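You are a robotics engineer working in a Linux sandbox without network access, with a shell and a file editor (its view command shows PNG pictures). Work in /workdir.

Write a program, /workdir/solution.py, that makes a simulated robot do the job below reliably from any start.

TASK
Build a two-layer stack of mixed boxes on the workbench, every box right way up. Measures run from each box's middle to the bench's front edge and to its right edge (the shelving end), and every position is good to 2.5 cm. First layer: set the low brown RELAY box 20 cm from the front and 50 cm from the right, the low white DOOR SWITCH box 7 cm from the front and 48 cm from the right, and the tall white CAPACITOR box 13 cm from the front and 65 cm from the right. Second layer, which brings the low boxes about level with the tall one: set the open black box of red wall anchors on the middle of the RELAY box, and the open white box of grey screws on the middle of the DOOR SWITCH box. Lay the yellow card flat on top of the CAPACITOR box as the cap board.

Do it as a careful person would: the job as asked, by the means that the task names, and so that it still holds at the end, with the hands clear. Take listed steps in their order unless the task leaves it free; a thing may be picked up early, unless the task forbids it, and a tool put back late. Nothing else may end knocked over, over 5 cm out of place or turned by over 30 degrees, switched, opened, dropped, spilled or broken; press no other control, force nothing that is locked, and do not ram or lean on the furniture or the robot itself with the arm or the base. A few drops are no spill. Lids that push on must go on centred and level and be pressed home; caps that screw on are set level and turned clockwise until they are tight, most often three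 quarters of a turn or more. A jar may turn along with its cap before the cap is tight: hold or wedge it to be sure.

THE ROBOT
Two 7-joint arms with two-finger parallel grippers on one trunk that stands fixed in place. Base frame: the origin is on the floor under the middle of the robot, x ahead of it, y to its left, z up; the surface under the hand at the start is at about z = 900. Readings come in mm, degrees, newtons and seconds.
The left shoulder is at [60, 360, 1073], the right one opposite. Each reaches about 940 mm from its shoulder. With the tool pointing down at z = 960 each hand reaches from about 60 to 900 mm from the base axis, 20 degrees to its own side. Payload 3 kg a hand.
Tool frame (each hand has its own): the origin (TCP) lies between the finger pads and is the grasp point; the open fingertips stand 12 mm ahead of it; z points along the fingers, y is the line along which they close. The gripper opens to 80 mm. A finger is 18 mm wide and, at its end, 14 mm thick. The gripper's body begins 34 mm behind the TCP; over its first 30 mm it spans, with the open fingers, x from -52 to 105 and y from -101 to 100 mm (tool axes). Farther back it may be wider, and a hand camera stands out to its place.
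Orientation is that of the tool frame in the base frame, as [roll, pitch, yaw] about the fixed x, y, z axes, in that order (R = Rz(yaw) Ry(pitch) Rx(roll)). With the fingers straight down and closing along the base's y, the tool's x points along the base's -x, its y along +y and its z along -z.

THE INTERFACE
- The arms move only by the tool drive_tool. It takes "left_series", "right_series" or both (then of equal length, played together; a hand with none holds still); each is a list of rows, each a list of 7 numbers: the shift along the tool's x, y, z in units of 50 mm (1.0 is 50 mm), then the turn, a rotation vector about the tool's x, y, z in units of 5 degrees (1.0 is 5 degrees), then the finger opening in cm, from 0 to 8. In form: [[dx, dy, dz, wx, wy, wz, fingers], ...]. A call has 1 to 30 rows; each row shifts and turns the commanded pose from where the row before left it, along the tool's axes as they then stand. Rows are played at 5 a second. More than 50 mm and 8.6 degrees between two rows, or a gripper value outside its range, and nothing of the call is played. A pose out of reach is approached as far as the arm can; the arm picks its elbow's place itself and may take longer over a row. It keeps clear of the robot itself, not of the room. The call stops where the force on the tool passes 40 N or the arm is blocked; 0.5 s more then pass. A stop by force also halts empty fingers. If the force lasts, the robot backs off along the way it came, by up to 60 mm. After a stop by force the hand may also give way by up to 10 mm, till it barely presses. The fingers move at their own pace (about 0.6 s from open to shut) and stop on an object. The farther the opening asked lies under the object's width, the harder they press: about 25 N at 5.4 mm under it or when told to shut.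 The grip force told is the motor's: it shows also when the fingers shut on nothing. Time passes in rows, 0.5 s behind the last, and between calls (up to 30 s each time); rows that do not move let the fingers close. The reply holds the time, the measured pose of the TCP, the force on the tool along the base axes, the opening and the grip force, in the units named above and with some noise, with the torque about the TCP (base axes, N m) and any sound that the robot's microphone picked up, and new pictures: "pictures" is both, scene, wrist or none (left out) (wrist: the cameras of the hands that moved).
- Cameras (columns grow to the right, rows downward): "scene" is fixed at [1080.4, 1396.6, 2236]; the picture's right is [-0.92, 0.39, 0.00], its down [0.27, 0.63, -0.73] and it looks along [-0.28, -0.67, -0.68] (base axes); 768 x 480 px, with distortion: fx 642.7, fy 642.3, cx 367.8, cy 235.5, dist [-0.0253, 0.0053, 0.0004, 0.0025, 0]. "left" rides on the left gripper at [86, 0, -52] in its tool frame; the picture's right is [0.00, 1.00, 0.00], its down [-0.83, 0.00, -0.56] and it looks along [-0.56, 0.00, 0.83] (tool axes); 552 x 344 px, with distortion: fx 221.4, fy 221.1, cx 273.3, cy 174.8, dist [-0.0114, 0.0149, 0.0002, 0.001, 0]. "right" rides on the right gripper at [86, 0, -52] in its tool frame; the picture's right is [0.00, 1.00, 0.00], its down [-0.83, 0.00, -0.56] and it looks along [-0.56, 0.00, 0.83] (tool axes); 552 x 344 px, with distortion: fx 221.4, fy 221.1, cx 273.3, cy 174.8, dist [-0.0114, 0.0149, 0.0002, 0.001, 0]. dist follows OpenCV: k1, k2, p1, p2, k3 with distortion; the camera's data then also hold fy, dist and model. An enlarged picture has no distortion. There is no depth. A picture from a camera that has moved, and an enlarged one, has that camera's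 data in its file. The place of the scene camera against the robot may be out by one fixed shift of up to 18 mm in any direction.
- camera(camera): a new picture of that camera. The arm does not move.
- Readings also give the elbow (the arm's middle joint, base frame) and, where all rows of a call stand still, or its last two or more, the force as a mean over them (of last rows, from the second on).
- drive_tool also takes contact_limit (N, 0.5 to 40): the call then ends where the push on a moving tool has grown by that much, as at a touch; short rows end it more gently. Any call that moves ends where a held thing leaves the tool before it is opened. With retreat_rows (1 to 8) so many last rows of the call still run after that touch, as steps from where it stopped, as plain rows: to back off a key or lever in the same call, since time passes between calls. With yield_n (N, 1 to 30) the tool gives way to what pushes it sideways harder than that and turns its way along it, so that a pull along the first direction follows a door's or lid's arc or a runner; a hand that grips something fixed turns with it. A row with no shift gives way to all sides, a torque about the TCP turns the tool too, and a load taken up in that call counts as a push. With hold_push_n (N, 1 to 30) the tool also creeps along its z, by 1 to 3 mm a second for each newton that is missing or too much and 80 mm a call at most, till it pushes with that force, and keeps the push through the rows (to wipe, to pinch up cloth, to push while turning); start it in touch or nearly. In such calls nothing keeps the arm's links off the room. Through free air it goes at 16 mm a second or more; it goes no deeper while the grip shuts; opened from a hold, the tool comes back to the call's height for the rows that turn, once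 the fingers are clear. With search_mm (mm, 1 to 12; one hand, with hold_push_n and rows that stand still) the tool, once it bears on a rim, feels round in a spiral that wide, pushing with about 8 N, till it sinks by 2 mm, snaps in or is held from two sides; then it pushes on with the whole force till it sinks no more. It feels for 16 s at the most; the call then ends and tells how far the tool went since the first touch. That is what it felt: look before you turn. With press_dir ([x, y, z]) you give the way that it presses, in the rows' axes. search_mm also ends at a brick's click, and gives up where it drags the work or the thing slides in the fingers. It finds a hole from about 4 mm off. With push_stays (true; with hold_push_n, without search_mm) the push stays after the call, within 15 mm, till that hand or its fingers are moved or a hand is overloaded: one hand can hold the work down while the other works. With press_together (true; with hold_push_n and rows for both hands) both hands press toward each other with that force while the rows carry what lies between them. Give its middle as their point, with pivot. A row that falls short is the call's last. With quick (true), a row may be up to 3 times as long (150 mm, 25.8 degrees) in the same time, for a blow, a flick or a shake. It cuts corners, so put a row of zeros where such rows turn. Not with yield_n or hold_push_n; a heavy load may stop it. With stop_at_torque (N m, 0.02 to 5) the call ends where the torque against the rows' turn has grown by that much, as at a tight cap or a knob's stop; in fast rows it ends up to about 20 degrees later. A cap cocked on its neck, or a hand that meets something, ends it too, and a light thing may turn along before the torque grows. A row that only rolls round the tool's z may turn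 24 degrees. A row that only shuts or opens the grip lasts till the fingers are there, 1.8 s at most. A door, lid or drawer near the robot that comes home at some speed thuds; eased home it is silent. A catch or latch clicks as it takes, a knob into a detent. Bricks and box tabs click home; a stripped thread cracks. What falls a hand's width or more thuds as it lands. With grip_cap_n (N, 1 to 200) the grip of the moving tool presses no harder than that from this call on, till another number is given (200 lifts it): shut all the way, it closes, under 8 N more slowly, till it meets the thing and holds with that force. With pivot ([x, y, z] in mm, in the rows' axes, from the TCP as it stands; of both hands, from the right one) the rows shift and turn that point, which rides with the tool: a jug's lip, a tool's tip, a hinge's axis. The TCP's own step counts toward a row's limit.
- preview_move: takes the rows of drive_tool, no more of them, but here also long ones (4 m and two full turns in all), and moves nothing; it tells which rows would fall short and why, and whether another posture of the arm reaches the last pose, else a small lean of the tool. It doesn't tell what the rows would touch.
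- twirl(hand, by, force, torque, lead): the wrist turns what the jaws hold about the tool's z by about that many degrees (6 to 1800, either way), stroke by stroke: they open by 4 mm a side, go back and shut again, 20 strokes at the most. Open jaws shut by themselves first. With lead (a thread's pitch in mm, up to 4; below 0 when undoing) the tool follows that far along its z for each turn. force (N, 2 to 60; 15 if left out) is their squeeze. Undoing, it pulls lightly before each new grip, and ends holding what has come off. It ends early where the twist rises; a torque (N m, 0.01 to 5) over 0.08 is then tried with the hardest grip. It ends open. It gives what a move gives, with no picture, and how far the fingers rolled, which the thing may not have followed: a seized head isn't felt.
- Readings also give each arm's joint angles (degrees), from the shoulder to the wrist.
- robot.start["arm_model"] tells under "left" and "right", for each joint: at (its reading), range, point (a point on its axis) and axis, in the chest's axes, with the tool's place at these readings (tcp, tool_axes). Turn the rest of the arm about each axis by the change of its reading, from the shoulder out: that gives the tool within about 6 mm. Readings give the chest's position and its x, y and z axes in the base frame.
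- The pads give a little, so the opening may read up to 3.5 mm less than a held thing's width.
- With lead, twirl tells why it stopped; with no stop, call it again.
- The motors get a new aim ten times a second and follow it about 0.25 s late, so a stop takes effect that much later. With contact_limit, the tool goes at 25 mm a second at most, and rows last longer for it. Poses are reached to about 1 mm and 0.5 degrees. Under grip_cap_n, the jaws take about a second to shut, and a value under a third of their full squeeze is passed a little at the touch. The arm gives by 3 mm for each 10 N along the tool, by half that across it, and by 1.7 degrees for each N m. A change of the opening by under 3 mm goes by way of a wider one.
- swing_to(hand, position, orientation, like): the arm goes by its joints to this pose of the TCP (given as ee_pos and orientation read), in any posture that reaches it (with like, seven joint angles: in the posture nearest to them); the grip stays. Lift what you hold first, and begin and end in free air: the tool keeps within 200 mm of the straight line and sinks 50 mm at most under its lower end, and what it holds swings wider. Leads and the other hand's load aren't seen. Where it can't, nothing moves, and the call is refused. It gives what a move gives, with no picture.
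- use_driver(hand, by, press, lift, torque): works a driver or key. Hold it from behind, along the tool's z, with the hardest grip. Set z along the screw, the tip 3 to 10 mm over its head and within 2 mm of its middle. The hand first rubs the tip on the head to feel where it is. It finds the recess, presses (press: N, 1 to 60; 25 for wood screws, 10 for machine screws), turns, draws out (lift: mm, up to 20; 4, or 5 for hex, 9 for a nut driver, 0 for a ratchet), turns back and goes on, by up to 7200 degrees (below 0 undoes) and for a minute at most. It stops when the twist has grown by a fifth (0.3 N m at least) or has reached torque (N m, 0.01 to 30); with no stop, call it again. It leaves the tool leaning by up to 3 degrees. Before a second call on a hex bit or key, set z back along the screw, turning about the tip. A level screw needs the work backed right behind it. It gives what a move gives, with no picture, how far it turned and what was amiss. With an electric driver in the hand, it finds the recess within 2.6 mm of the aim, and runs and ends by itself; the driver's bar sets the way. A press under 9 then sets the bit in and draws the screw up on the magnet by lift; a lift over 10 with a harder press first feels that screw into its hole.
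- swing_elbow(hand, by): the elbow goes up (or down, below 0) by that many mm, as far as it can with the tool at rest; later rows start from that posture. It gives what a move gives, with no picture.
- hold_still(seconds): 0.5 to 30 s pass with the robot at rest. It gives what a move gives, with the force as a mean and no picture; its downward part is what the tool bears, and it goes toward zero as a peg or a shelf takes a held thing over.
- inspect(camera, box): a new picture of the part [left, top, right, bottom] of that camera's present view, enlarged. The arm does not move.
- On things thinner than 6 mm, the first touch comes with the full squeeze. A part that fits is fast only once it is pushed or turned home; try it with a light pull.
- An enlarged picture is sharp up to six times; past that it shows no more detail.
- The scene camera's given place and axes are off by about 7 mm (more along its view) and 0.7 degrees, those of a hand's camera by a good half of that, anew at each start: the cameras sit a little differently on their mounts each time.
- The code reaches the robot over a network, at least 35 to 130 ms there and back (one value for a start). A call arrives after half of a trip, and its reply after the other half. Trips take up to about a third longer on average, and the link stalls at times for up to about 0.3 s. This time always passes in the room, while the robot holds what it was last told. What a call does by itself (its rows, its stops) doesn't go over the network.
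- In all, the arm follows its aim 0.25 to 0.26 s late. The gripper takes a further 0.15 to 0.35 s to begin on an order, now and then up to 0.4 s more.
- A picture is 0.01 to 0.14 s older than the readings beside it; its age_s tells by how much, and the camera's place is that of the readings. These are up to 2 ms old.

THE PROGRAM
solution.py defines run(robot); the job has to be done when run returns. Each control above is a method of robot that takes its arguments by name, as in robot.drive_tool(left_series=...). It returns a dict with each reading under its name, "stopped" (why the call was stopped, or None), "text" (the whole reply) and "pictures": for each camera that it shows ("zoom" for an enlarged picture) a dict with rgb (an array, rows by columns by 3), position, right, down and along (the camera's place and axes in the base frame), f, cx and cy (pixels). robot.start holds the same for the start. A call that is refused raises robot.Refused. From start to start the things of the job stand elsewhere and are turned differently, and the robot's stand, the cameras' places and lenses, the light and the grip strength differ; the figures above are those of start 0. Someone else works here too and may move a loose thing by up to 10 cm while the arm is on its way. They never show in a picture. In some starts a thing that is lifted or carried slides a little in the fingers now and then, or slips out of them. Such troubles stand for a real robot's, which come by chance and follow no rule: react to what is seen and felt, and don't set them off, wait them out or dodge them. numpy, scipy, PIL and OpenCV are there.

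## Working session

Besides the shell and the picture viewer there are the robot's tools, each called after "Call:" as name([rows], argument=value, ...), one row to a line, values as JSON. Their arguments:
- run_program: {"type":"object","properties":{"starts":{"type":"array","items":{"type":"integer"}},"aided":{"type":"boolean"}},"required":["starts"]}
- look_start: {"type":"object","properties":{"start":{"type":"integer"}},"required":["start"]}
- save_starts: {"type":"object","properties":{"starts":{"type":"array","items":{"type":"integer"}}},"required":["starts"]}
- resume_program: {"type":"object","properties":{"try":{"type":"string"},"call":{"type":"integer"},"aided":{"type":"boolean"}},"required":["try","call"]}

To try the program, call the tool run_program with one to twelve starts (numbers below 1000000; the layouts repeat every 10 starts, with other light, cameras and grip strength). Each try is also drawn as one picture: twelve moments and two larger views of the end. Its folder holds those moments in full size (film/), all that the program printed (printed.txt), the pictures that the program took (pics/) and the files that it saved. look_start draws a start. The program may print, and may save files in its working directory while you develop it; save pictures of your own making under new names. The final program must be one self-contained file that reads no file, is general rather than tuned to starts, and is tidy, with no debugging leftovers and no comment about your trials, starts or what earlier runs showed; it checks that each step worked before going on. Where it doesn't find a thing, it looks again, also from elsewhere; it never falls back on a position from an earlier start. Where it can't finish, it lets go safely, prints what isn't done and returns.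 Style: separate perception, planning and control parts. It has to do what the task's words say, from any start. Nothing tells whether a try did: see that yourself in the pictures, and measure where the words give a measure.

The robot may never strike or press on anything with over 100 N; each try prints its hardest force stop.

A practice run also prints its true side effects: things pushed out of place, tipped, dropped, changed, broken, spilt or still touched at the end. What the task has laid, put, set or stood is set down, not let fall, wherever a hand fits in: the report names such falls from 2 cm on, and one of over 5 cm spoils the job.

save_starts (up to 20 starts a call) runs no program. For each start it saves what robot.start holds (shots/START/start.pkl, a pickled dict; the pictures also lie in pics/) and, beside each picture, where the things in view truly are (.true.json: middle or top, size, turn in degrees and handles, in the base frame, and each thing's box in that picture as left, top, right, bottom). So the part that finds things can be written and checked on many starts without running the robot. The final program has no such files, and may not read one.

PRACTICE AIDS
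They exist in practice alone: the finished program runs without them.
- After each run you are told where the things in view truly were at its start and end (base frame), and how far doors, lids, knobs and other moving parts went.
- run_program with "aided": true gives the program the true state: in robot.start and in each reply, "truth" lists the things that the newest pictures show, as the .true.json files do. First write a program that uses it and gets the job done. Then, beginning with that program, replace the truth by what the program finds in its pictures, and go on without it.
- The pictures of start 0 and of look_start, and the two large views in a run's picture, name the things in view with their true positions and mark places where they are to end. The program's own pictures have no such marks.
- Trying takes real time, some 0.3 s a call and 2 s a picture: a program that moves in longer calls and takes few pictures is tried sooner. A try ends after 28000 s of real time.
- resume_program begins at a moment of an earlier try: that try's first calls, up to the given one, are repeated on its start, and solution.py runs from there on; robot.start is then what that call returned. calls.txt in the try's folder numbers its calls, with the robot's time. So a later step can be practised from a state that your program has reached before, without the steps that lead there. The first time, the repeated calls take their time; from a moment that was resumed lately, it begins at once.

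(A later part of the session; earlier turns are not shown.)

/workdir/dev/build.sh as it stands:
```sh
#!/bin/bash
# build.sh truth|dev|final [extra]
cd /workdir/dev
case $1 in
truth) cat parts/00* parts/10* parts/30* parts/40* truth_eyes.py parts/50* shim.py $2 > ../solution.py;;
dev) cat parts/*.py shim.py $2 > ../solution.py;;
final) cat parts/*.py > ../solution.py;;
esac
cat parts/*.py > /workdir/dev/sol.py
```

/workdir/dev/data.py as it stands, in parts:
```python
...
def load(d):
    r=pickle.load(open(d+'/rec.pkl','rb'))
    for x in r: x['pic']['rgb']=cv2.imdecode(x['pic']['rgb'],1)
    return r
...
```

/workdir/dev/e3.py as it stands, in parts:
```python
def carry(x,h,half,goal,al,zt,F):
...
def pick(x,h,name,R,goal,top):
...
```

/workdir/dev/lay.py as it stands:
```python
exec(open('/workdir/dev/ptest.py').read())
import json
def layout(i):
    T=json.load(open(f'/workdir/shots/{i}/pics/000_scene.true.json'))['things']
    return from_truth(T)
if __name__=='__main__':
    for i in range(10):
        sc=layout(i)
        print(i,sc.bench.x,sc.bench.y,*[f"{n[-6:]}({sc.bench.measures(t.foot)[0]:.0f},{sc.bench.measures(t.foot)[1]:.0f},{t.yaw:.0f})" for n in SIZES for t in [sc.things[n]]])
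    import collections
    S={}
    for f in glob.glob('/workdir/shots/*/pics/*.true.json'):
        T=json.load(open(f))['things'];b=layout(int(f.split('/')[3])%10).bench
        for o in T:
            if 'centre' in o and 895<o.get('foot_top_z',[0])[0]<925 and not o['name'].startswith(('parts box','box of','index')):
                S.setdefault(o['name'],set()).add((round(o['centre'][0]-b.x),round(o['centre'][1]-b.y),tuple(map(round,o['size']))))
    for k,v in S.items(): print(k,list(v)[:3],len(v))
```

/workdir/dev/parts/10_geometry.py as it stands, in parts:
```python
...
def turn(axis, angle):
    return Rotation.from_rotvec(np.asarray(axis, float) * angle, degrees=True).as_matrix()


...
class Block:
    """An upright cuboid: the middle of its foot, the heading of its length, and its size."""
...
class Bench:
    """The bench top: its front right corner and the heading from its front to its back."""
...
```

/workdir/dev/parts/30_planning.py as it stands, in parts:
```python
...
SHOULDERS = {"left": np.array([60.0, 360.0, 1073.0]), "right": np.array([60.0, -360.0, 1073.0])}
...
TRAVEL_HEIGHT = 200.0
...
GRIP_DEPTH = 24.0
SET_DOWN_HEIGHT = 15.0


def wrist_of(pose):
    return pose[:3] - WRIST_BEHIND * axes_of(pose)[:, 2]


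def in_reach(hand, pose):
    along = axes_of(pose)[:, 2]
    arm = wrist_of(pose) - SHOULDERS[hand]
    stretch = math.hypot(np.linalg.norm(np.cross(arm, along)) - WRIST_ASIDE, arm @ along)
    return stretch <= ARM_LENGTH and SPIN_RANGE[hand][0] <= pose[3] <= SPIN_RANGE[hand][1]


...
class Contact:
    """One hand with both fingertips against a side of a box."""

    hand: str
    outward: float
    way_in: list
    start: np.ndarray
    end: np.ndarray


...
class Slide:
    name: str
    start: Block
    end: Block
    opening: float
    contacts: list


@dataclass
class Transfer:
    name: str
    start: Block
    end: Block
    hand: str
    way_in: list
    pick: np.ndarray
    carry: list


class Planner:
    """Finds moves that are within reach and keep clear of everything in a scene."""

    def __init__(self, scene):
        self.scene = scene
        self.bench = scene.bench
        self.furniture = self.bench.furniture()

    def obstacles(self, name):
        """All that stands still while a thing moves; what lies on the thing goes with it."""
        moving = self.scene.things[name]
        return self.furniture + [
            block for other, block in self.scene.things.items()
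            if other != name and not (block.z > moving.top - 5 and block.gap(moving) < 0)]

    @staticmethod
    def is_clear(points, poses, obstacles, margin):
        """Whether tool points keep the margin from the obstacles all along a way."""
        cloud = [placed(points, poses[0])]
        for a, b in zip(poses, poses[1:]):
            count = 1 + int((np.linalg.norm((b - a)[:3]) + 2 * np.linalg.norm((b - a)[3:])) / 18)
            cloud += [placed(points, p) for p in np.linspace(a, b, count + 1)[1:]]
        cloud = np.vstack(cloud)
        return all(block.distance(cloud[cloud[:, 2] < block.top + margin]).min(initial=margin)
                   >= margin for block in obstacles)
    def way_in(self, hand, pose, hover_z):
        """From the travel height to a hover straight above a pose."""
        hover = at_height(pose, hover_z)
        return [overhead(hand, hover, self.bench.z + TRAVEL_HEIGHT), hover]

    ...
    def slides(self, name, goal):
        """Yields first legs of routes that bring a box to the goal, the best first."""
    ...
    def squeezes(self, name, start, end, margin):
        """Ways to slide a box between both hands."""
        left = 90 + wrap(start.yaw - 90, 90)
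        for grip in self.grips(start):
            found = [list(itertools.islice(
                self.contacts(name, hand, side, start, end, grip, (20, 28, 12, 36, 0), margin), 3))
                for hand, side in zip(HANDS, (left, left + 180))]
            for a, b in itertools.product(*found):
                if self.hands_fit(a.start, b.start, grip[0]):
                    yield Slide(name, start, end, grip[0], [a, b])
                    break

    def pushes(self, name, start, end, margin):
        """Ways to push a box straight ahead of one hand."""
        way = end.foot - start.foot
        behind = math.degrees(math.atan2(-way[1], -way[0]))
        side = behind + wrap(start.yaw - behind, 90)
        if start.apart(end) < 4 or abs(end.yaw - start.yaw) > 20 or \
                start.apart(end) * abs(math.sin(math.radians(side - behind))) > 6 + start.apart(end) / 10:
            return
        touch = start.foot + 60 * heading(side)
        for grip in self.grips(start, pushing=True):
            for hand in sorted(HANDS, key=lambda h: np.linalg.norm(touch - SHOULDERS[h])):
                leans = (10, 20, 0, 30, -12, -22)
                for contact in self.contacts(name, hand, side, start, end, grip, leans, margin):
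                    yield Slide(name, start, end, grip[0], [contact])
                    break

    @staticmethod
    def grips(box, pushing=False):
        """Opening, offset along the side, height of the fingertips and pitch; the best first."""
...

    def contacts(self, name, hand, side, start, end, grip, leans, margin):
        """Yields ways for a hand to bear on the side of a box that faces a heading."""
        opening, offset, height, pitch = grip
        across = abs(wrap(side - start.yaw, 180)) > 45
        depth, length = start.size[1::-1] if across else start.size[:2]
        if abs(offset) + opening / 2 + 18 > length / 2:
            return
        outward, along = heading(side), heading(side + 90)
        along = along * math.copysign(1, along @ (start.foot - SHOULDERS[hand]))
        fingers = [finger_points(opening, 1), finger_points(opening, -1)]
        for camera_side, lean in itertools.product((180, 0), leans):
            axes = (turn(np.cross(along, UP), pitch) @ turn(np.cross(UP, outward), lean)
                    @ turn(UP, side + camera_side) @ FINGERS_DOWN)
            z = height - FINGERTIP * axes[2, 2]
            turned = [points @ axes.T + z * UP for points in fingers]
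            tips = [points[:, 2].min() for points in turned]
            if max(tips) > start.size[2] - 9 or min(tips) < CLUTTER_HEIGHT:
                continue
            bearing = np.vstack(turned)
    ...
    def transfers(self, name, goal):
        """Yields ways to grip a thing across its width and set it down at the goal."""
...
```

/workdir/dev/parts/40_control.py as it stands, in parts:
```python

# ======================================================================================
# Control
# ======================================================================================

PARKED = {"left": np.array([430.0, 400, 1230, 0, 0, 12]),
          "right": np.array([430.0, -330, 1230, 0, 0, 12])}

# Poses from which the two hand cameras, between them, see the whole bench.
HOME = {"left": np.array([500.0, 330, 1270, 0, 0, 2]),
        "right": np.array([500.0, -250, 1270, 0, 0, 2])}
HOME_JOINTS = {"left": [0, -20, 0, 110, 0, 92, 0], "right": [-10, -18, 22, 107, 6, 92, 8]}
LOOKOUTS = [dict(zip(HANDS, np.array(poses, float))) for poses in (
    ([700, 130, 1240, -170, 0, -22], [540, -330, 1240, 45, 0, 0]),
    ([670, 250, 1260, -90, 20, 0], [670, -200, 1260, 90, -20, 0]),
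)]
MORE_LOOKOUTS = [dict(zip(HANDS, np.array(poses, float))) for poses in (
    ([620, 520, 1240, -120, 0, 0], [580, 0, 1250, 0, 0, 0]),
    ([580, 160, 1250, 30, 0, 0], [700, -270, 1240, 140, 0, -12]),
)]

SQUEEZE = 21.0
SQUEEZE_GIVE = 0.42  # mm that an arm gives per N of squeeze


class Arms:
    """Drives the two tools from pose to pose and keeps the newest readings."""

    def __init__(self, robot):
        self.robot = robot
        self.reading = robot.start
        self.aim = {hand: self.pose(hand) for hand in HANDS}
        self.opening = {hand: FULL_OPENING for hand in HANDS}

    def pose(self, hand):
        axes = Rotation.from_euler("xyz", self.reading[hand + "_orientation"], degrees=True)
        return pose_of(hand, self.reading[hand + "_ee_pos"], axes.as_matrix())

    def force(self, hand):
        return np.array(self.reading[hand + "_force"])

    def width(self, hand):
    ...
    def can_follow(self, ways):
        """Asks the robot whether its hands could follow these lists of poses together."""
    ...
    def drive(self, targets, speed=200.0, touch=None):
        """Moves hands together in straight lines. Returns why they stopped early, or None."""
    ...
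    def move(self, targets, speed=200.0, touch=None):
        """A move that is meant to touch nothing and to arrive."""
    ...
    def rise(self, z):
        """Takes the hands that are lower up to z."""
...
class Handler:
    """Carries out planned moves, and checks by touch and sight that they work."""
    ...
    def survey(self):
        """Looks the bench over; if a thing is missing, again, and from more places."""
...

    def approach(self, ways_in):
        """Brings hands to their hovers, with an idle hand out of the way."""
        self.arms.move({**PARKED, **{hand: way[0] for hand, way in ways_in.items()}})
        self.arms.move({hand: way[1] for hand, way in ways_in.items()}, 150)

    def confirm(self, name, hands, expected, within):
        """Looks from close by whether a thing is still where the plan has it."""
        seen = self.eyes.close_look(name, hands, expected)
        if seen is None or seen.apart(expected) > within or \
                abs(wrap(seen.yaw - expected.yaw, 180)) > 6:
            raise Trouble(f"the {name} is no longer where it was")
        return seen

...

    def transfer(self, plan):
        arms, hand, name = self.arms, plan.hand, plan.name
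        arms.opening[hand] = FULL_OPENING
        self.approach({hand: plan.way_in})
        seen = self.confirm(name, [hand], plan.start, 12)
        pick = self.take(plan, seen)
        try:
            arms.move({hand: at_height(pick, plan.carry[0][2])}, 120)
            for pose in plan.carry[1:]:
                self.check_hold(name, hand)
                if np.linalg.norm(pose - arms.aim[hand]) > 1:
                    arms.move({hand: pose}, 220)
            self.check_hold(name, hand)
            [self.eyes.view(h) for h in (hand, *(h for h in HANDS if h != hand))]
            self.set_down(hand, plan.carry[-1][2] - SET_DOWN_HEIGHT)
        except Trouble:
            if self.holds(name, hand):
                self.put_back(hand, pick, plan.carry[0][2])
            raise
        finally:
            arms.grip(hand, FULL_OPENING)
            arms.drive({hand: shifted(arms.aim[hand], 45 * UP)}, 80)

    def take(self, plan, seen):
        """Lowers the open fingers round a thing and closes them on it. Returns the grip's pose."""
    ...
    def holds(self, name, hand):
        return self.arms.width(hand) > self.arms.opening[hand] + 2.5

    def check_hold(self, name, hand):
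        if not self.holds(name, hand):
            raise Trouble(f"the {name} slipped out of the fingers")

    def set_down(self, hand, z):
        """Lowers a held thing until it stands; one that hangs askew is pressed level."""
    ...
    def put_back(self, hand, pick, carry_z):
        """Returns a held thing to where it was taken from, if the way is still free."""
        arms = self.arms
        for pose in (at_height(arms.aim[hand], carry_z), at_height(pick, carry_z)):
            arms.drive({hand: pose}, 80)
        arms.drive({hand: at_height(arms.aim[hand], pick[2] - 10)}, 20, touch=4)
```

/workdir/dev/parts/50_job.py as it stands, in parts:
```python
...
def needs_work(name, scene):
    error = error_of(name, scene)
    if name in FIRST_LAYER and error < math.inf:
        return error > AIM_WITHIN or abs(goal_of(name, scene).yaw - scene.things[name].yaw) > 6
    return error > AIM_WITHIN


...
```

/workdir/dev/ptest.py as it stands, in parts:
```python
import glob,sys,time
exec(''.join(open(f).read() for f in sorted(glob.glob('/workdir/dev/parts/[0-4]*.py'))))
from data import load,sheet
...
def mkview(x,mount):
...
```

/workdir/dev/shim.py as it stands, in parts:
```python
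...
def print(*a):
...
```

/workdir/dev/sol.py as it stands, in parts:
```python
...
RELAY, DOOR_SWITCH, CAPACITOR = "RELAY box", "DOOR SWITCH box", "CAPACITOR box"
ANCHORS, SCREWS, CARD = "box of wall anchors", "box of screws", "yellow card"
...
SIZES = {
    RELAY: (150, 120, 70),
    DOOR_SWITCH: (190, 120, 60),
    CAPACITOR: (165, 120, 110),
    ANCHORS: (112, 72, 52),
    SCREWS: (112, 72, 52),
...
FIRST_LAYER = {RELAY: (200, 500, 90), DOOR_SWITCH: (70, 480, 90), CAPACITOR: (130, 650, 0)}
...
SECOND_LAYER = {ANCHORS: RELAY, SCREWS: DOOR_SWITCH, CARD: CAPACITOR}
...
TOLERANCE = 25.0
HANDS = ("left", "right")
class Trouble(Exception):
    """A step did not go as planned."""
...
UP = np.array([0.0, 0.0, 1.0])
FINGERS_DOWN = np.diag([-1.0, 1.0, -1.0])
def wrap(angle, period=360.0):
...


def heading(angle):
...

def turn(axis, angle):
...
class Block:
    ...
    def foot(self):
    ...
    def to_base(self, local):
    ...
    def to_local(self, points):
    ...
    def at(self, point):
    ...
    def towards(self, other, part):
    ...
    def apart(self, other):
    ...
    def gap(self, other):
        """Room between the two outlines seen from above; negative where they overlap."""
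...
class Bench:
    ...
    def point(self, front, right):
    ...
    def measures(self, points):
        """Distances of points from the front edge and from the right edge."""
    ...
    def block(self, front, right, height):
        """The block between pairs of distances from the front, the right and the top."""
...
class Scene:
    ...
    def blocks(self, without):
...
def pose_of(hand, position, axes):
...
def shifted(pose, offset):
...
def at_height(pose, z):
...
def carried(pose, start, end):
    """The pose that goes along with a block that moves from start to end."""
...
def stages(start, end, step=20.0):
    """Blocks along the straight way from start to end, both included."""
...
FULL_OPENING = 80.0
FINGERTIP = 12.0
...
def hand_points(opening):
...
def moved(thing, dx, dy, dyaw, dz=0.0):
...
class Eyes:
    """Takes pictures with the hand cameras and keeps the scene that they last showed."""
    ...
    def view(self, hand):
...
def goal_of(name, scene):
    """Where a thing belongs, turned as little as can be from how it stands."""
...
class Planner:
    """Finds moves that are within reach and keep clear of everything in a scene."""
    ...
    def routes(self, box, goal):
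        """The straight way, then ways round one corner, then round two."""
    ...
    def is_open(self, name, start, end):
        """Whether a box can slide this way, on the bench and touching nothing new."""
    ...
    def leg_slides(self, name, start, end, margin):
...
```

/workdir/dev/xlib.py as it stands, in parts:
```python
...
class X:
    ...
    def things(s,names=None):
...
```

```bash
cd /workdir/dev; cat > mc.py <<'E'
exec(open('/workdir/dev/lay.py').read().split("if __name__")[0])
exec(open('/workdir/dev/parts/50_job.py').read())
import pickle
rng=np.random.default_rng(int(sys.argv[1]))
def free(sc,n,t,room=4):
    f,r=sc.bench.measures(t.foot)
    dish=sc.bench.block((285,385),(70,170),(0,30))
    return f>40 and f<440 and all(t.gap(b)>room for b in sc.blocks(n)+[dish] if b.z<t.top)
def first_plan(sc,n):
    pl=Planner(sc)
    return next(pl.plans(n),None) if hasattr(pl,'plans') else next((pl.slides if n in FIRST_LAYER else pl.transfers)(n,goal_of(n,sc)),None)
def apply(sc,p):
    for m,b in list(sc.things.items()):
        if m!=p.name and b.z>p.start.top-5 and b.gap(p.start)<0:
            sc.things[m]=replace(b.at(p.end.to_base(p.start.to_local(b.foot))),yaw=b.yaw+p.end.yaw-p.start.yaw)
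    sc.things[p.name]=p.end
import collections
cnt=collections.Counter();bad=[];t0=time.time()
while time.time()-t0<float(sys.argv[2]):
    i=rng.integers(10);sc=layout(i);names=list(SIZES);v=names[rng.integers(6)]
    for n in names[:names.index(v)]: sc.things[n]=goal_of(n,sc)
    for _ in range(50):
        t=moved(sc.things[v],*(rng.uniform(35,100)*heading(rng.uniform(0,360)))[:2],rng.normal(0,3))
        if free(sc,v,t): break
    else: continue
    sc.things[v]=t;s0=Scene(sc.bench,dict(sc.things));kinds='';tm=0
    for k in range(7):
        if not needs_work(v,sc): break
        t1=time.time();p=first_plan(sc,v);tm=max(tm,time.time()-t1)
        if p is None: break
        kinds+=('T' if isinstance(p,Transfer) else 'PS'[len(p.contacts)-1])+('' if p.name==v else '*');apply(sc,p)
    ok=not needs_work(v,sc);cnt[v[-11:],ok,kinds]+=1
    if not ok or tm>20:
        bad.append((v,s0));print('FAIL' if not ok else 'SLOW',round(tm),i,v,np.round(sc.bench.measures(t.foot)),round(t.yaw),kinds,[(m[-6:],round(t.gap(b))) for m,b in sc.things.items() if m!=v and t.gap(b)<50],flush=True)
for k in sorted(cnt): print(k,cnt[k])
pickle.dump([(v,(s.bench.x,s.bench.y),{n:(t.x,t.y,t.z,t.yaw) for n,t in s.things.items()}) for v,s in bad],open(f'/tmp/bad{sys.argv[1]}.pkl','wb'))
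E
(python3 mc.py 1 400 > /tmp/a.txt 2>&1 &) ; python3 mc.py 2 400 > /tmp/b.txt 2>&1; sleep 60; cat /tmp/a.txt /tmp/b.txt
```

```text
FAIL 11 0 DOOR SWITCH box [136. 302.] -98  [('AY box', 27), ('screws', 7)]
FAIL 2 2 box of screws [241. 361.] -1  [('AY box', 26), ('nchors', 45)]
FAIL 1 2 box of wall anchors [287. 669.] -7  [('OR box', 14)]
FAIL 1 8 box of wall anchors [292. 671.] 2  [('OR box', 22)]
SLOW 46 8 RELAY box [334. 432.] -90 SS []
SLOW 73 9 RELAY box [354. 497.] -94 SS []
FAIL 3 6 box of screws [212. 350.] -2  [('AY box', 36), ('CH box', 28)]
SLOW 69 8 RELAY box [374. 517.] -86 SS []
FAIL 2 7 box of wall anchors [ 389. 1002.] 2  []
SLOW 81 8 RELAY box [336. 454.] -95 S []
(' SWITCH box', False, '') 1
(' SWITCH box', True, 'P') 3
(' SWITCH box', True, 'PP') 1
(' SWITCH box', True, 'S') 15
(' SWITCH box', True, 'SS') 8
('PACITOR box', True, 'S') 35
('PACITOR box', True, 'SS') 1
('RELAY box', True, 'PS') 1
('RELAY box', True, 'S') 20
('RELAY box', True, 'SS') 5
('all anchors', False, '') 3
('all anchors', True, 'T') 32
('x of screws', False, '') 2
('x of screws', True, 'T') 31
('yellow card', True, 'T') 30
SLOW 75 0 RELAY box [432. 542.] -95 SS []
FAIL 1 8 box of wall anchors [278. 652.] 1  [('AY box', 41), ('OR box', 9)]
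SLOW 38 6 RELAY box [436. 446.] -91 SS []
SLOW 68 9 RELAY box [356. 435.] -87 S []
FAIL 2 6 box of screws [223. 365.] 5  [('AY box', 19), ('CH box', 35), ('nchors', 40)]
SLOW 119 9 RELAY box [340. 426.] -94 SS []
(' SWITCH box', True, 'S') 14
(' SWITCH box', True, 'SP') 1
(' SWITCH box', True, 'SS') 17
('PACITOR box', True, 'S') 20
('RELAY box', True, 'S') 12
('RELAY box', True, 'SS') 6
('all anchors', False, '') 1
('all anchors', True, 'T') 22
('x of screws', False, '') 1
('x of screws', True, 'T') 33
('yellow card', True, 'T') 27
```

```bash
cd /workdir/dev; python3 - <<'E'
p='parts/10_geometry.py';s=open(p).read()
s=s.replace('''    return Rotation.from_rotvec(np.asarray(axis, float) * angle, degrees=True).as_matrix()''','''    return cv2.Rodrigues(np.radians(np.asarray(axis, float) * angle))[0]''')
open(p,'w').write(s)
E
cat > dbg.py <<'E'
exec(open('/workdir/dev/lay.py').read().split("if __name__")[0])
exec(open('/workdir/dev/parts/50_job.py').read())
import pickle
def cases(*ks):
    for k in ks:
        for v,b,th in pickle.load(open(f'/tmp/bad{k}.pkl','rb')):
            yield v,Scene(Bench(*b,900.,0.),{n:Block(*t,SIZES[n]) for n,t in th.items()})
E
cp /tmp/bad1.pkl /tmp/bad101.pkl; cp /tmp/bad2.pkl /tmp/bad102.pkl
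cat > d1.py <<'E'
exec(open('/workdir/dev/dbg.py').read())
for v,sc in cases(101):
    if v!=DOOR_SWITCH: continue
    pl=Planner(sc);g=goal_of(v,sc);box=sc.things[v]
    for route in pl.routes(box,g):
        legs=list(zip([box]+route,route))
        op=[pl.is_open(v,a,b) for a,b in legs]
        print([np.round(sc.bench.measures(r.foot)) for r in route],op,all(op) and [any(pl.leg_slides(v,a,b,3.)) for a,b in legs])
E
python3 d1.py; python3 - <<'E'
import pickle
s=pickle.load(open('/workdir/shots/0/start.pkl','rb'))
for h in ('left','right'): print(h,[(j['at'],j['range']) for j in s['arm_model'][h]['joints']] if 'joints' in s['arm_model'][h] else s['arm_model'][h])
E
```

```text
[array([ 69., 479.])] [False] False
[array([ 69., 302.]), array([ 69., 479.])] [True, True] [False, True]
[array([136., 479.]), array([ 69., 479.])] [False, True] False
[array([136., 449.]), array([ 69., 449.]), array([ 69., 479.])] [False, True, True] False
[array([ 99., 302.]), array([ 99., 479.]), array([ 69., 479.])] [True, False, True] False
[array([136., 509.]), array([ 69., 509.]), array([ 69., 479.])] [False, True, True] False
[array([ 39., 302.]), array([ 39., 479.]), array([ 69., 479.])] [np.False_, np.False_, True] False
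[array([136., 419.]), array([ 69., 419.]), array([ 69., 479.])] [False, True, True] False
[array([129., 302.]), array([129., 479.]), array([ 69., 479.])] [True, False, True] False
[array([136., 539.]), array([ 69., 539.]), array([ 69., 479.])] [False, True, True] False
[array([  9., 302.]), array([  9., 479.]), array([ 69., 479.])] [np.False_, np.False_, True] False
[array([136., 379.]), array([ 69., 379.]), array([ 69., 479.])] [False, True, True] False
[array([169., 302.]), array([169., 479.]), array([ 69., 479.])] [False, False, True] False
[array([136., 579.]), array([ 69., 579.]), array([ 69., 479.])] [False, True, True] False
[array([-31., 302.]), array([-31., 479.]), array([ 69., 479.])] [np.False_, np.False_, True] False
left {'at': [6.65, -23.56, 7.5, 120.23, 3.01, 83.16, 13.16], 'range': [[-164.0, 164.0], [-99.0, 99.0], [-164.0, 164.0], [6.0, 174.0], [-164.0, 164.0], [-33.0, 179.0], [-209.0, 119.0]], 'point': [[60.0, 360.0, 0.0], [60.0, 360.0, 0.0], [-65.4, 374.6, 289.7], [7.8, 355.2, 322.4], [387.6, 261.9, 358.4], [387.6, 261.9, 358.4], [473.3, 241.9, 251.4]], 'axis': [[0.0, 0.0, -1.0], [0.1158, 0.9933, 0.0], [0.3969, -0.0463, -0.9167], [0.2336, 0.9709, 0.0521], [-0.9668, 0.2262, 0.1191], [0.2278, 0.9737, -0.0001], [0.0, 0.0001, 1.0]], 'slides': [False, False, False, False, False, False, False], 'tcp': [473.3, 241.9, 151.4], 'tool_axes': [[-1.0, 0.0001, 0.0001], [0.0001, 1.0, -0.0001], [0.0, -0.0001, -1.0]]}
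right {'at': [11.4, -1.25, 4.92, 99.48, 0.11, 81.76, 16.31], 'range': [[-164.0, 164.0], [-99.0, 99.0], [-164.0, 164.0], [6.0, 174.0], [-164.0, 164.0], [-33.0, 179.0], [-209.0, 119.0]], 'point': [[60.0, -360.0, 0.0], [60.0, -360.0, 0.0], [53.3, -361.4, 315.9], [132.4, -338.2, 317.7], [508.5, -228.1, 344.3], [508.5, -228.1, 344.3], [592.9, -203.4, 237.3]], 'axis': [[0.0, 0.0, 1.0], [-0.1976, 0.9803, 0.0], [-0.0213, -0.0043, 0.9998], [-0.2809, 0.9597, -0.0019], [0.9499, 0.2777, -0.1433], [-0.2806, 0.9598, 0.0], [0.0, 0.0, -1.0]], 'slides': [False, False, False, False, False, False, False], 'tcp': [593.0, -203.4, 137.3], 'tool_axes': [[-1.0, 0.0002, 0.0], [0.0002, 1.0, 0.0], [0.0, 0.0, -1.0]]}
```

```bash
cd /workdir/dev; python3 - <<'E'
p='parts/30_planning.py';s=open(p).read()
s=s.replace('''    def obstacles(self, name):''','''    def plans(self, name):
        """Yields moves that further a thing, the best first; the last ones only make room."""
        goal = goal_of(name, self.scene)
        direct = self.slides(name, goal) if name in FIRST_LAYER else self.transfers(name, goal)
        yield from itertools.islice(direct, 12)
        yield from itertools.islice(self.clearings(name, goal), 12)

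    def obstacles(self, name):''')
s+='''
    # Making room.

    def clearings(self, name, goal):
        """Yields moves that shift a hemmed-in thing, or one whose turn is yet to come."""
        things, names = self.scene.things, list(SIZES)
        way = stages(things[name], goal) if name in FIRST_LAYER else [things[name]]
        nearness = {other: min(things[other].gap(stage) for stage in way)
                    for other in names[names.index(name) + 1:] if other in things}
        for other in sorted(nearness, key=nearness.get):
            if nearness[other] < ROOMY and things[other].z < self.bench.z + 5:
                yield from self.shifts(other, way)
        if name in SECOND_LAYER:
            yield from self.shifts(name, [])

    def shifts(self, name, way):
        """Yields moves of a thing over the bench, to more room from the others and from a way."""
        thing = self.scene.things[name]
        around = way + [block for block in self.obstacles(name) if block.top > self.bench.z + 5]

        def room(place):
            return -sum(max(0.0, ROOMY - place.gap(block)) ** 2 for block in around)

        places = [thing.at(thing.foot + far * heading(thing.yaw + side))
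                  for far in (40, 70, 100, 140) for side in range(0, 360, 45)]
        for place in sorted(places, key=lambda place: 5 * place.apart(thing) - room(place)):
            front, right = self.bench.measures(place.foot)
            if room(place) > room(thing) and BARE_FRONT[0] < front < BARE_FRONT[1] and \\
                    BARE_RIGHT[0] < right < BARE_RIGHT[1]:
                if name in SECOND_LAYER:
                    yield from itertools.islice(self.transfers(name, place), 2)
                if name != CARD and self.is_open(name, thing, place):
                    yield from itertools.islice(self.pushes(name, thing, place, 3.0), 2)
'''
s=s.replace('''SET_DOWN_HEIGHT = 15.0
''','''SET_DOWN_HEIGHT = 15.0
ROOMY = 80.0

# The part of the bench that is kept free for the work.
BARE_FRONT, BARE_RIGHT = (65, 380), (230, 1220)
''')
open(p,'w').write(s)
E
cat > d2.py <<'E'
exec(open('/workdir/dev/dbg.py').read())
exec('def apply'+open('/workdir/dev/mc.py').read().split('def apply')[1].split('import coll')[0])
for v,sc in cases(*sys.argv[1:]):
    if v==RELAY: continue
    t=time.time();out=[v[-8:],np.round(sc.bench.measures(sc.things[v].foot)),round(sc.things[v].yaw)]
    for k in range(5):
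        if not needs_work(v,sc): break
        p=next(Planner(sc).plans(v),None)
        if p is None: out.append('NONE');break
        out+=[type(p).__name__[0]+p.name[-6:],np.round(sc.bench.measures(p.end.foot))];apply(sc,p)
    print(*out,round(time.time()-t))
E
python3 d2.py 101 102
```

```text
ITCH box [136. 302.] -98 Tscrews [333. 286.] SCH box [ 69. 302.] SCH box [ 69. 479.] 18
f screws [241. 361.] -1 NONE 45
 anchors [287. 669.] -7 Tnchors [348. 590.] Tnchors [204. 499.] 13
 anchors [292. 671.] 2 Tnchors [340. 723.] Tnchors [204. 499.] 1
f screws [212. 350.] -2 Sscrews [312. 345.] Tscrews [ 69. 479.] 36
 anchors [ 389. 1002.] 2 Tw card [ 210. 1085.] Tnchors [289. 998.] Tnchors [204. 499.] 4
 anchors [278. 652.] 1 Tnchors [348. 724.] Tnchors [204. 499.] 2
f screws [223. 365.] 5 NONE 21
```

```bash
cd /workdir/dev; python3 - <<'E'
p='parts/30_planning.py';s=open(p).read()
s=s.replace('''            found = [list(itertools.islice(
                self.contacts(name, hand, side, start, end, grip, (20, 28, 12, 36, 0), margin), 3))
                for hand, side in zip(HANDS, (left, left + 180))]
''','''            found = [list(itertools.islice(
                self.contacts(name, hand, side, start, end, grip, SQUEEZING, margin), 3))
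                for hand, side in zip(HANDS, (left, left + 180))]
''')
a=s.index('        touch = start.foot + 60 * heading(side)');b=s.index('    @staticmethod\n    def grips')
s=s[:a]+'''        touch = start.foot + 60 * heading(side)
        hands = sorted(HANDS, key=lambda hand: np.linalg.norm(touch - SHOULDERS[hand]))
        for attitudes, grip, hand in itertools.product(
                (PUSHING, POKING), self.grips(start, pushing=True), hands):
            contact = next(self.contacts(name, hand, side, start, end, grip, attitudes, margin), None)
            if contact:
                yield Slide(name, start, end, grip[0], [contact])

'''+s[b:]
s=s.replace("def contacts(self, name, hand, side, start, end, grip, leans, margin)","def contacts(self, name, hand, side, start, end, grip, attitudes, margin)")
s=s.replace("for camera_side, lean in itertools.product((180, 0), leans):","for camera_side, lean in attitudes:")
s=s.replace('''
# The part of the bench that is kept''','''
# How a hand may stand against the side of a box: its spin, and how far it leans outward.
# Poking is done with the back of one finger, where there is no room for two.
SQUEEZING = list(itertools.product((180, 0), (20, 28, 12, 36, 0)))
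PUSHING = list(itertools.product((180, 0), (10, 20, 0, 30, -12, -22)))
POKING = list(itertools.product((90, 270), (0, 10, 20)))

# The part of the bench that is kept''')
s=s.replace('''    """One hand with both fingertips against a side of a box."""''','''    """One hand with its fingertips against a side of a box."""''')
open(p,'w').write(s)
s=open('mc.py').read()
s=s.replace("""    for _ in range(50):
        t=moved(""","""    slip=len(sys.argv)>3
    if slip:
        if v in FIRST_LAYER: continue
        p=first_plan(sc,v);way=[p.start]+[replace(p.start.at(q[:2]-(carried(p.pick,p.start,p.start)[:2]-p.start.foot[:2])*0),yaw=p.start.yaw+q[3]-p.pick[3]) for q in p.carry]
    for _ in range(50):
        if slip:
            k=rng.choice([1,2,2,3]);t=moved(way[k].towards(way[k+1],rng.uniform()*(1 if k<3 else .3)),*rng.normal(0,[8,8,8]))
            if free(sc,v,t,1): break
            continue
        t=moved(""")
open('mc.py','w').write(s)
E
python3 d2.py 101 102 | grep screws; (python3 mc.py 3 200 slip > /tmp/a.txt 2>&1 &) ; python3 mc.py 4 200 slip > /tmp/b.txt 2>&1; sleep 40; cat /tmp/a.txt /tmp/b.txt
```

```text
ITCH box [136. 302.] -98 Tscrews [333. 286.] SCH box [ 69. 302.] SCH box [ 69. 479.] 19
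f screws [241. 361.] -1 Sscrews [281. 360.] Tscrews [ 69. 479.] 37
f screws [212. 350.] -2 Sscrews [312. 345.] Tscrews [ 69. 479.] 43
f screws [223. 365.] 5 Sscrews [362. 377.] Tscrews [ 69. 479.] 22
Traceback (most recent call last):
  File "/workdir/dev/mc.py", line 28, in <module>
    k=rng.choice([1,2,2,3]);t=moved(way[k].towards(way[k+1],rng.uniform()*(1 if k<3 else .3)),*rng.normal(0,[8,8,8]))
                                                   ~~~^^^^^
IndexError: list index out of range
FAIL 9 7 yellow card [135. 771.] 180  [('OR box', 20)]
Traceback (most recent call last):
  File "/workdir/dev/mc.py", line 28, in <module>
    k=rng.choice([1,2,2,3]);t=moved(way[k].towards(way[k+1],rng.uniform()*(1 if k<3 else .3)),*rng.normal(0,[8,8,8]))
                                                   ~~~^^^^^
IndexError: list index out of range
```

```bash
cd /workdir/dev; sed -i 's/k=rng.choice(\[1,2,2,3\]);t=moved(way\[k\].towards(way\[k+1\],rng.uniform()\*(1 if k<3 else .3))/k=min(len(way)-2,rng.choice([1,1,2,3]));t=moved(replace(way[k].towards(way[k+1],rng.uniform()*(1 if k<3 else .3)),z=900.)/' mc.py;  (python3 mc.py 3 240 slip > /tmp/a.txt 2>&1 &) ; python3 mc.py 4 240 slip > /tmp/b.txt 2>&1; sleep 45; cat /tmp/a.txt /tmp/b.txt
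```

```text
FAIL 28 1 yellow card [137. 784.] -167  [('OR box', 20)]
FAIL 26 4 yellow card [140. 784.] 189  [('OR box', 24)]
FAIL 7 3 yellow card [134. 803.] 178  [('OR box', 49)]
FAIL 16 9 yellow card [134. 778.] -184  [('OR box', 22)]
('all anchors', True, 'T') 50
('all anchors', True, 'TT') 3
('x of screws', True, 'T') 41
('yellow card', False, '') 4
('yellow card', True, 'T') 31
FAIL 10 7 yellow card [135. 771.] 180  [('OR box', 20)]
FAIL 29 8 yellow card [152. 786.] 188  [('OR box', 27)]
FAIL 14 1 yellow card [128. 794.] -185  [('OR box', 38)]
FAIL 24 0 yellow card [135. 778.] 5  [('OR box', 22)]
('all anchors', True, 'T') 42
('all anchors', True, 'TPT') 1
('all anchors', True, 'TT') 2
('x of screws', True, 'T') 34
('yellow card', False, '') 4
('yellow card', True, 'T') 30
```

```bash
cd /workdir/dev; python3 - <<'E'
p='parts/30_planning.py';s=open(p).read()
s=s.replace('''    contacts: list

''','''    contacts: list

    def ways(self):
        return {c.hand: [*c.way_in, c.start, c.end] for c in self.contacts}

''')
s=s.replace('''    carry: list

''','''    carry: list

    def ways(self):
        return {self.hand: [*self.way_in, self.pick, *self.carry]}


class Drag(Transfer):
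    """The card is not lifted, but drawn along under the fingertips."""

''')
s=s.replace('''                if name != CARD and self.is_open(name, thing, place):
                    yield from itertools.islice(self.pushes(name, thing, place, 3.0), 2)
''','''                if self.is_open(name, thing, place):
                    shoves = self.drags if name == CARD else self.pushes
                    yield from itertools.islice(shoves(name, thing, place, 3.0), 2)

    def drags(self, name, start, end, margin):
        """Ways to draw the card along with two fingertips that press on its middle."""
        obstacles = self.obstacles(name)
        for hand, spin in itertools.product(HANDS, (0, 180, 90, 270)):
            press = pose_of(hand, start.to_base([0, 0, start.size[2] + FINGERTIP]),
                            turn(UP, start.yaw + spin) @ FINGERS_DOWN)
            plan = Drag(name, start, end, hand, self.way_in(hand, press, press[2] + 45), press,
                        [carried(press, start, end)])
            way = plan.ways()[hand]
            if all(in_reach(hand, pose) for pose in way) and \\
                    self.is_clear(hand_points(DRAG_OPENING), way, obstacles, margin):
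                yield plan
''')
s=s.replace("ROOMY = 80.0\n","DRAG_OPENING = 30.0\nROOMY = 80.0\n")
open(p,'w').write(s)

p='parts/40_control.py';s=open(p).read()
s=s.replace('''    def approach(self, ways_in):''','''    def carry_out(self, plan):
        {Slide: self.slide, Transfer: self.transfer, Drag: self.drag}[type(plan)](plan)

    def approach(self, ways_in):''')
s=s.replace('''    def transfer(self, plan):''','''    def drag(self, plan):
        arms, hand = self.arms, plan.hand
        arms.opening[hand] = DRAG_OPENING
        self.approach({hand: plan.way_in})
        self.confirm(plan.name, [hand], plan.start, 12)
        if arms.drive({hand: shifted(plan.pick, -6 * UP)}, 15, touch=3):
            arms.drive({hand: at_height(plan.carry[0], arms.aim[hand][2] - 1)}, touch=12)

    def transfer(self, plan):''')
open(p,'w').write(s)

open('parts/50_job.py','w').write('''

# ======================================================================================
# The order of work
# ======================================================================================

AIM_WITHIN = 11.0
TRIES_PER_THING = 9


def error_of(name, scene):
    """How far a thing is from where the task wants it; infinite if it isn't on its support."""
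    if not is_seen(name, scene):
        return math.inf
    thing, goal = scene.things[name], goal_of(name, scene)
    if name in FIRST_LAYER:
        goal = goal.at(scene.bench.point(*FIRST_LAYER[name][:2]))
    return thing.apart(goal) if abs(thing.z - goal.z) < 5 else math.inf


def is_seen(name, scene):
    return name in scene.things and SECOND_LAYER.get(name, name) in scene.things


def needs_work(name, scene):
    askew = name in FIRST_LAYER and abs(goal_of(name, scene).yaw - scene.things[name].yaw) > 6
    return askew or error_of(name, scene) > AIM_WITHIN


class Builder:
    """Decides, from what the bench looks like now, what is to be done next."""

    def __init__(self, robot):
        self.arms = Arms(robot)
        self.eyes = Eyes(robot, self.arms)
        self.handler = Handler(self.arms, self.eyes)
        self.tries = dict.fromkeys(SIZES, 0)
        self.setbacks = []

    def build(self):
        """Works until all is in place or nothing more can be done."""
        while name := self.next_thing(self.handler.survey()):
            self.tries[name] += 1
            try:
                self.handler.carry_out(self.choose_plan(name))
            except Trouble as trouble:
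                print(f"{name}: {trouble}")
                self.setbacks.append(self.eyes.scene.things[name])
            self.arms.rise(self.eyes.scene.bench.z + TRAVEL_HEIGHT)

    def next_thing(self, scene):
        """The first thing that is out of place, or that fell rather than being set down."""
        for name in SIZES:
            if is_seen(name, scene) and self.tries[name] < TRIES_PER_THING and \\
                    (needs_work(name, scene) or name in self.handler.fallen):
                return name
        return None

    def choose_plan(self, name):
        """The best plan that the arms can follow; after a setback in the same spot, the next."""
        thing = self.eyes.scene.things[name]
        spent = sum(thing.apart(place) < 5 for place in self.setbacks)
        feasible = (plan for plan in Planner(self.eyes.scene).plans(name)
                    if self.arms.can_follow(plan.ways()))
        plans = list(itertools.islice(feasible, spent + 1))
        if not plans:
            self.tries[name] += 2
            raise Trouble("no safe way to move it was found")
        return plans[spent % len(plans)]

    def report(self):
        scene = self.eyes.scene
        for name in SIZES:
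            if scene is None or not is_seen(name, scene):
                print(f"Not done: the {name}, or the box that it goes on, was not found.")
            elif error_of(name, scene) > TOLERANCE:
                print(f"Not done: the {name} is not in its place.")
            else:
                print(f"Done: the {name} is {error_of(name, scene):.0f} mm from its place.")


def run(robot):
    builder = Builder(robot)
    try:
        builder.build()
    except (Trouble, robot.Refused) as trouble:
        print(f"Stopped early: {trouble}")
    builder.report()
''')
E
sed -n '/^class Handler/,$p' parts/40_control.py
```

```text
class Handler:
    """Carries out planned moves, and checks by touch and sight that they work."""

    def __init__(self, arms, eyes):
        self.arms = arms
        self.eyes = eyes

    def survey(self):
        """Looks the bench over; if a thing is missing, again, and from more places."""
        self.arms.opening = dict.fromkeys(HANDS, FULL_OPENING)
        for lookouts in (LOOKOUTS, MORE_LOOKOUTS + LOOKOUTS):
            views = []
            for lookout in (*lookouts, HOME):
                self.arms.drive(lookout)
                views += [self.eyes.view(hand) for hand in HANDS]
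            self.arms.unwind()
            scene = self.eyes.take_in(views)
            if len(scene.things) == len(SIZES):
                break
        return scene

    def carry_out(self, plan):
        {Slide: self.slide, Transfer: self.transfer, Drag: self.drag}[type(plan)](plan)

    def approach(self, ways_in):
        """Brings hands to their hovers, with an idle hand out of the way."""
        self.arms.move({**PARKED, **{hand: way[0] for hand, way in ways_in.items()}})
        self.arms.move({hand: way[1] for hand, way in ways_in.items()}, 150)

    def confirm(self, name, hands, expected, within):
        """Looks from close by whether a thing is still where the plan has it."""
        seen = self.eyes.close_look(name, hands, expected)
        if seen is None or seen.apart(expected) > within or \
                abs(wrap(seen.yaw - expected.yaw, 180)) > 6:
            raise Trouble(f"the {name} is no longer where it was")
        return seen

    def slide(self, plan):
        arms = self.arms
        contacts = {contact.hand: contact for contact in plan.contacts}
        twist = plan.end.yaw - plan.start.yaw

        def starts(gap):
            return {h: shifted(c.start, gap * heading(c.outward)) for h, c in contacts.items()}

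        arms.opening.update({hand: plan.opening for hand in contacts})
        self.approach({hand: contact.way_in for hand, contact in contacts.items()})
        self.confirm(plan.name, contacts, plan.start, 10)
        arms.move(starts(STAND_OFF), touch=5)
        self.confirm(plan.name, contacts, plan.start, 10)
        try:
            slack = self.clamp(plan, starts) if len(contacts) == 2 else 0.0
            for part in np.linspace(0, 1, 2 + int(abs(twist) / 8))[1:]:
                stage = plan.start.towards(plan.end, part)
                stopped = arms.drive({hand: carried(pose, plan.start, stage)
                                      for hand, pose in starts(slack).items()}, touch=15)
                if stopped:
                    raise Trouble(f"the {plan.name} met something on its way")
            if len(contacts) == 2:
                self.make_up_lag(plan)
        finally:
            back = {hand: heading(c.outward + twist) for hand, c in contacts.items()}
            arms.drive({hand: shifted(arms.aim[hand], back[hand] * (
                8 + SQUEEZE_GIVE * max(0, arms.force(hand) @ back[hand]))) for hand in contacts}, 40)

    def clamp(self, plan, starts):
        """Closes both hands on a box. Returns how far each now aims outside its side."""
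        arms = self.arms
        outward = {contact.hand: heading(contact.outward) for contact in plan.contacts}
        slack = -4.0
        for _ in range(5):
            arms.drive(starts(slack), 25)
            arms.pause()
            squeeze = np.mean([arms.force(hand) @ outward[hand] for hand in HANDS])
            if abs(squeeze - SQUEEZE) < 3:
                return slack
            slack -= np.clip(SQUEEZE_GIVE * (SQUEEZE - squeeze), -4, 4)
            if not -18 < slack < 3:
                break
        raise Trouble(f"the {plan.name} is not squarely between the hands")

    def make_up_lag(self, plan):
        """A heavy box trails behind the hands; this takes it the rest of the way."""
        for _ in range(2):
            seen = self.eyes.close_look(plan.name, HANDS, plan.end)
            if seen is None or not 2.5 < seen.apart(plan.end) < 15:
                return
            lag = plan.end.foot - seen.foot
            self.arms.drive({hand: shifted(self.arms.aim[hand], lag) for hand in HANDS}, touch=15)

    def drag(self, plan):
        arms, hand = self.arms, plan.hand
        arms.opening[hand] = DRAG_OPENING
        self.approach({hand: plan.way_in})
        self.confirm(plan.name, [hand], plan.start, 12)
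        if arms.drive({hand: shifted(plan.pick, -6 * UP)}, 15, touch=3):
            arms.drive({hand: at_height(plan.carry[0], arms.aim[hand][2] - 1)}, touch=12)

    def transfer(self, plan):
        arms, hand, name = self.arms, plan.hand, plan.name
        arms.opening[hand] = FULL_OPENING
        self.approach({hand: plan.way_in})
        seen = self.confirm(name, [hand], plan.start, 12)
        pick = self.take(plan, seen)
        try:
            arms.move({hand: at_height(pick, plan.carry[0][2])}, 120)
            for pose in plan.carry[1:]:
                self.check_hold(name, hand)
                if np.linalg.norm(pose - arms.aim[hand]) > 1:
                    arms.move({hand: pose}, 220)
            self.check_hold(name, hand)
            [self.eyes.view(h) for h in (hand, *(h for h in HANDS if h != hand))]
            self.set_down(hand, plan.carry[-1][2] - SET_DOWN_HEIGHT)
        except Trouble:
            if self.holds(name, hand):
                self.put_back(hand, pick, plan.carry[0][2])
            raise
        finally:
            arms.grip(hand, FULL_OPENING)
            arms.drive({hand: shifted(arms.aim[hand], 45 * UP)}, 80)

    def take(self, plan, seen):
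        """Lowers the open fingers round a thing and closes them on it. Returns the grip's pose."""
        arms, hand, name = self.arms, plan.hand, plan.name
        flat = name == CARD
        above = (12 if flat else 36) * UP
        pick = carried(plan.pick, plan.start, seen)
        bias = arms.settle(hand, shifted(pick, above))
        seen = self.confirm(name, [hand], seen, 6)
        if flat:
            # The card is only a little narrower than the open fingers.
            pick = carried(plan.pick, plan.start, seen)
            bias = arms.settle(hand, shifted(pick, above))
            arms.drive({hand: shifted(pick + bias, -3 * UP)}, 15, touch=3)
            self.confirm(name, [hand], seen, 10)
        else:
            arms.move({hand: pick + bias}, touch=4)
        arms.grip(hand, SIZES[name][1] - (8 if flat else 16))
        if not self.holds(name, hand):
            arms.grip(hand, FULL_OPENING)
            raise Trouble(f"the fingers missed the {name}")
        return pick

    def holds(self, name, hand):
        return self.arms.width(hand) > self.arms.opening[hand] + 2.5

    def check_hold(self, name, hand):
        if not self.holds(name, hand):
            raise Trouble(f"the {name} slipped out of the fingers")

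    def set_down(self, hand, z):
        """Lowers a held thing until it stands; one that hangs askew is pressed level."""
        arms = self.arms
        for touch in (4, 9):
            if not arms.drive({hand: at_height(arms.aim[hand], z - 10)}, 20, touch):
                raise Trouble("nothing was there to set it down on")
            if arms.pose(hand)[2] < z + 2.5:
                break

    def put_back(self, hand, pick, carry_z):
        """Returns a held thing to where it was taken from, if the way is still free."""
        arms = self.arms
        for pose in (at_height(arms.aim[hand], carry_z), at_height(pick, carry_z)):
            arms.drive({hand: pose}, 80)
        arms.drive({hand: at_height(arms.aim[hand], pick[2] - 10)}, 20, touch=4)
```

```bash
cd /workdir/dev; python3 - <<'E'
p='parts/40_control.py';s=open(p).read()
s=s.replace('''        self.arms = arms
        self.eyes = eyes
''','''        self.arms = arms
        self.eyes = eyes
        self.fallen = set()
''')
a=s.index('        pick = self.take(plan, seen)\n');b=s.index('    def take(')
s=s[:a]+'''        pick = self.take(plan, seen)
        trail = [pick]
        try:
            for pose in (at_height(pick, plan.carry[0][2]), *plan.carry[1:]):
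                if np.linalg.norm(pose - trail[-1]) > 1:
                    arms.move({hand: pose}, 220 if trail[1:] else 120)
                    trail.append(pose)
                self.check_hold(name, hand)
            [self.eyes.view(h) for h in (hand, *(h for h in HANDS if h != hand))]
            self.set_down(hand, trail[-1][2] - SET_DOWN_HEIGHT)
            self.check_hold(name, hand)
            self.fallen.discard(name)
        except Trouble:
            if self.holds(name, hand):
                self.put_back(hand, trail)
            else:
                self.fallen.add(name)
            raise
        finally:
            arms.grip(hand, FULL_OPENING)
            arms.drive({hand: shifted(arms.aim[hand], 45 * UP)}, 80)

'''+s[b:]
a=s.index('    def put_back(')
s=s[:a]+'''    def put_back(self, hand, trail):
        """Returns a held thing, by the way it came, to where it was taken from."""
        arms = self.arms
        for pose in reversed(trail[1:]):
            if arms.drive({hand: pose}, 120):
                break
        arms.drive({hand: at_height(arms.aim[hand], trail[0][2] - 10)}, 20, touch=4)
'''
open(p,'w').write(s)
p='parts/30_planning.py';s=open(p).read()
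s=s.replace("if nearness[other] < ROOMY and things[other].z < self.bench.z + 5:","if nearness[other] < ROOMY:")
s=s.replace('''        thing = self.scene.things[name]
        around = way +''','''        thing = self.scene.things[name]
        if thing.z > self.bench.z + 5:
            return
        around = way +''')
open(p,'w').write(s)
p='parts/50_job.py';s=open(p).read()
s=s.replace("            self.tries[name] += 2\n","")
open(p,'w').write(s)
E
cat > x1.py <<'E'

def _run(robot):
    b=Builder(robot);h=b.handler
    def go(name,gen,label):
        p=next((p for p in gen if b.arms.can_follow(p.ways())),None)
        print('EXP',label,p and (type(p).__name__,p.end.foot.round(),getattr(p,'opening',0),[c.start.round() for c in getattr(p,'contacts',[])]))
        if p:
            try: h.carry_out(p)
            except Trouble as t: print('TROUBLE',t)
        b.arms.rise(1100)
    global LOOKOUTS,PUSHING
    keep=LOOKOUTS;LOOKOUTS=MORE_LOOKOUTS+LOOKOUTS
    sc=h.survey();LOOKOUTS=[keep[1]]
    pl=Planner(sc);T=sc.things
    off=lambda n,d,a:T[n].at(T[n].foot+d*heading(T[n].yaw+a))
    go(CARD,pl.drags(CARD,T[CARD],T[CARD].at(T[CARD].foot+[30,60,0]),3.),'drag')
    go(SCREWS,pl.pushes(SCREWS,T[SCREWS],T[SCREWS].at(T[SCREWS].foot+50*heading(wrap(T[SCREWS].yaw,180)+90)),3.),'push screws sideways')
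    go(CAPACITOR,pl.pushes(CAPACITOR,T[CAPACITOR],T[CAPACITOR].at(T[CAPACITOR].foot+[0,-70,0]),3.),'push cap')
    sc=h.survey();pl=Planner(sc);T=sc.things
    go(RELAY,pl.pushes(RELAY,T[RELAY],T[RELAY].at(T[RELAY].foot+[-70,0,0]),3.),'push relay')
    go(DOOR_SWITCH,pl.pushes(DOOR_SWITCH,T[DOOR_SWITCH],T[DOOR_SWITCH].at(T[DOOR_SWITCH].foot+[0,120,0]),3.),'push door')
    PUSHING=[]
    go(ANCHORS,pl.pushes(ANCHORS,T[ANCHORS],T[ANCHORS].at(T[ANCHORS].foot+50*heading(wrap(T[ANCHORS].yaw,180)+90)),3.),'poke anchors')
    sc=h.survey()
E
./build.sh dev x1.py; grep -h "TRUE.*\(anchors\|screws\|card\)" ../runs/00[56]_start*/log.txt | awk -F'[][,()]' '{z=$5+0; t=$8+0; if (z>930 && (t>0)) print}' | head -20
```

```text
   TRUE box of wood screws112.0 ([508.0, -112.0, 1079.0], 89.0, 1)
   TRUE box of wood screws112.0 ([508.0, -111.0, 1006.0], 90.0, 1)
   TRUE box of wood screws112.0 ([511.0, -62.0, 1007.0], 89.0, 1)
   TRUE box of wood screws112.0 ([557.0, -162.0, 1080.0], 90.0, 1)
   TRUE box of wall anchors112.0 ([796.0, -39.0, 986.0], 0.0, 1)
   TRUE index card127.0 ([586.0, 462.0, 941.0], 1.0, 1)
   TRUE index card127.0 ([569.0, 298.0, 940.0], 0.0, 1)
   TRUE index card127.0 ([569.0, 299.0, 1024.0], 0.0, 1)
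   TRUE index card127.0 ([570.0, 113.0, 1024.0], 0.0, 1)
   TRUE index card127.0 ([569.0, 113.0, 1011.0], 0.0, 1)
   TRUE index card127.0 ([570.0, 252.0, 941.0], -180.0, 1)
```

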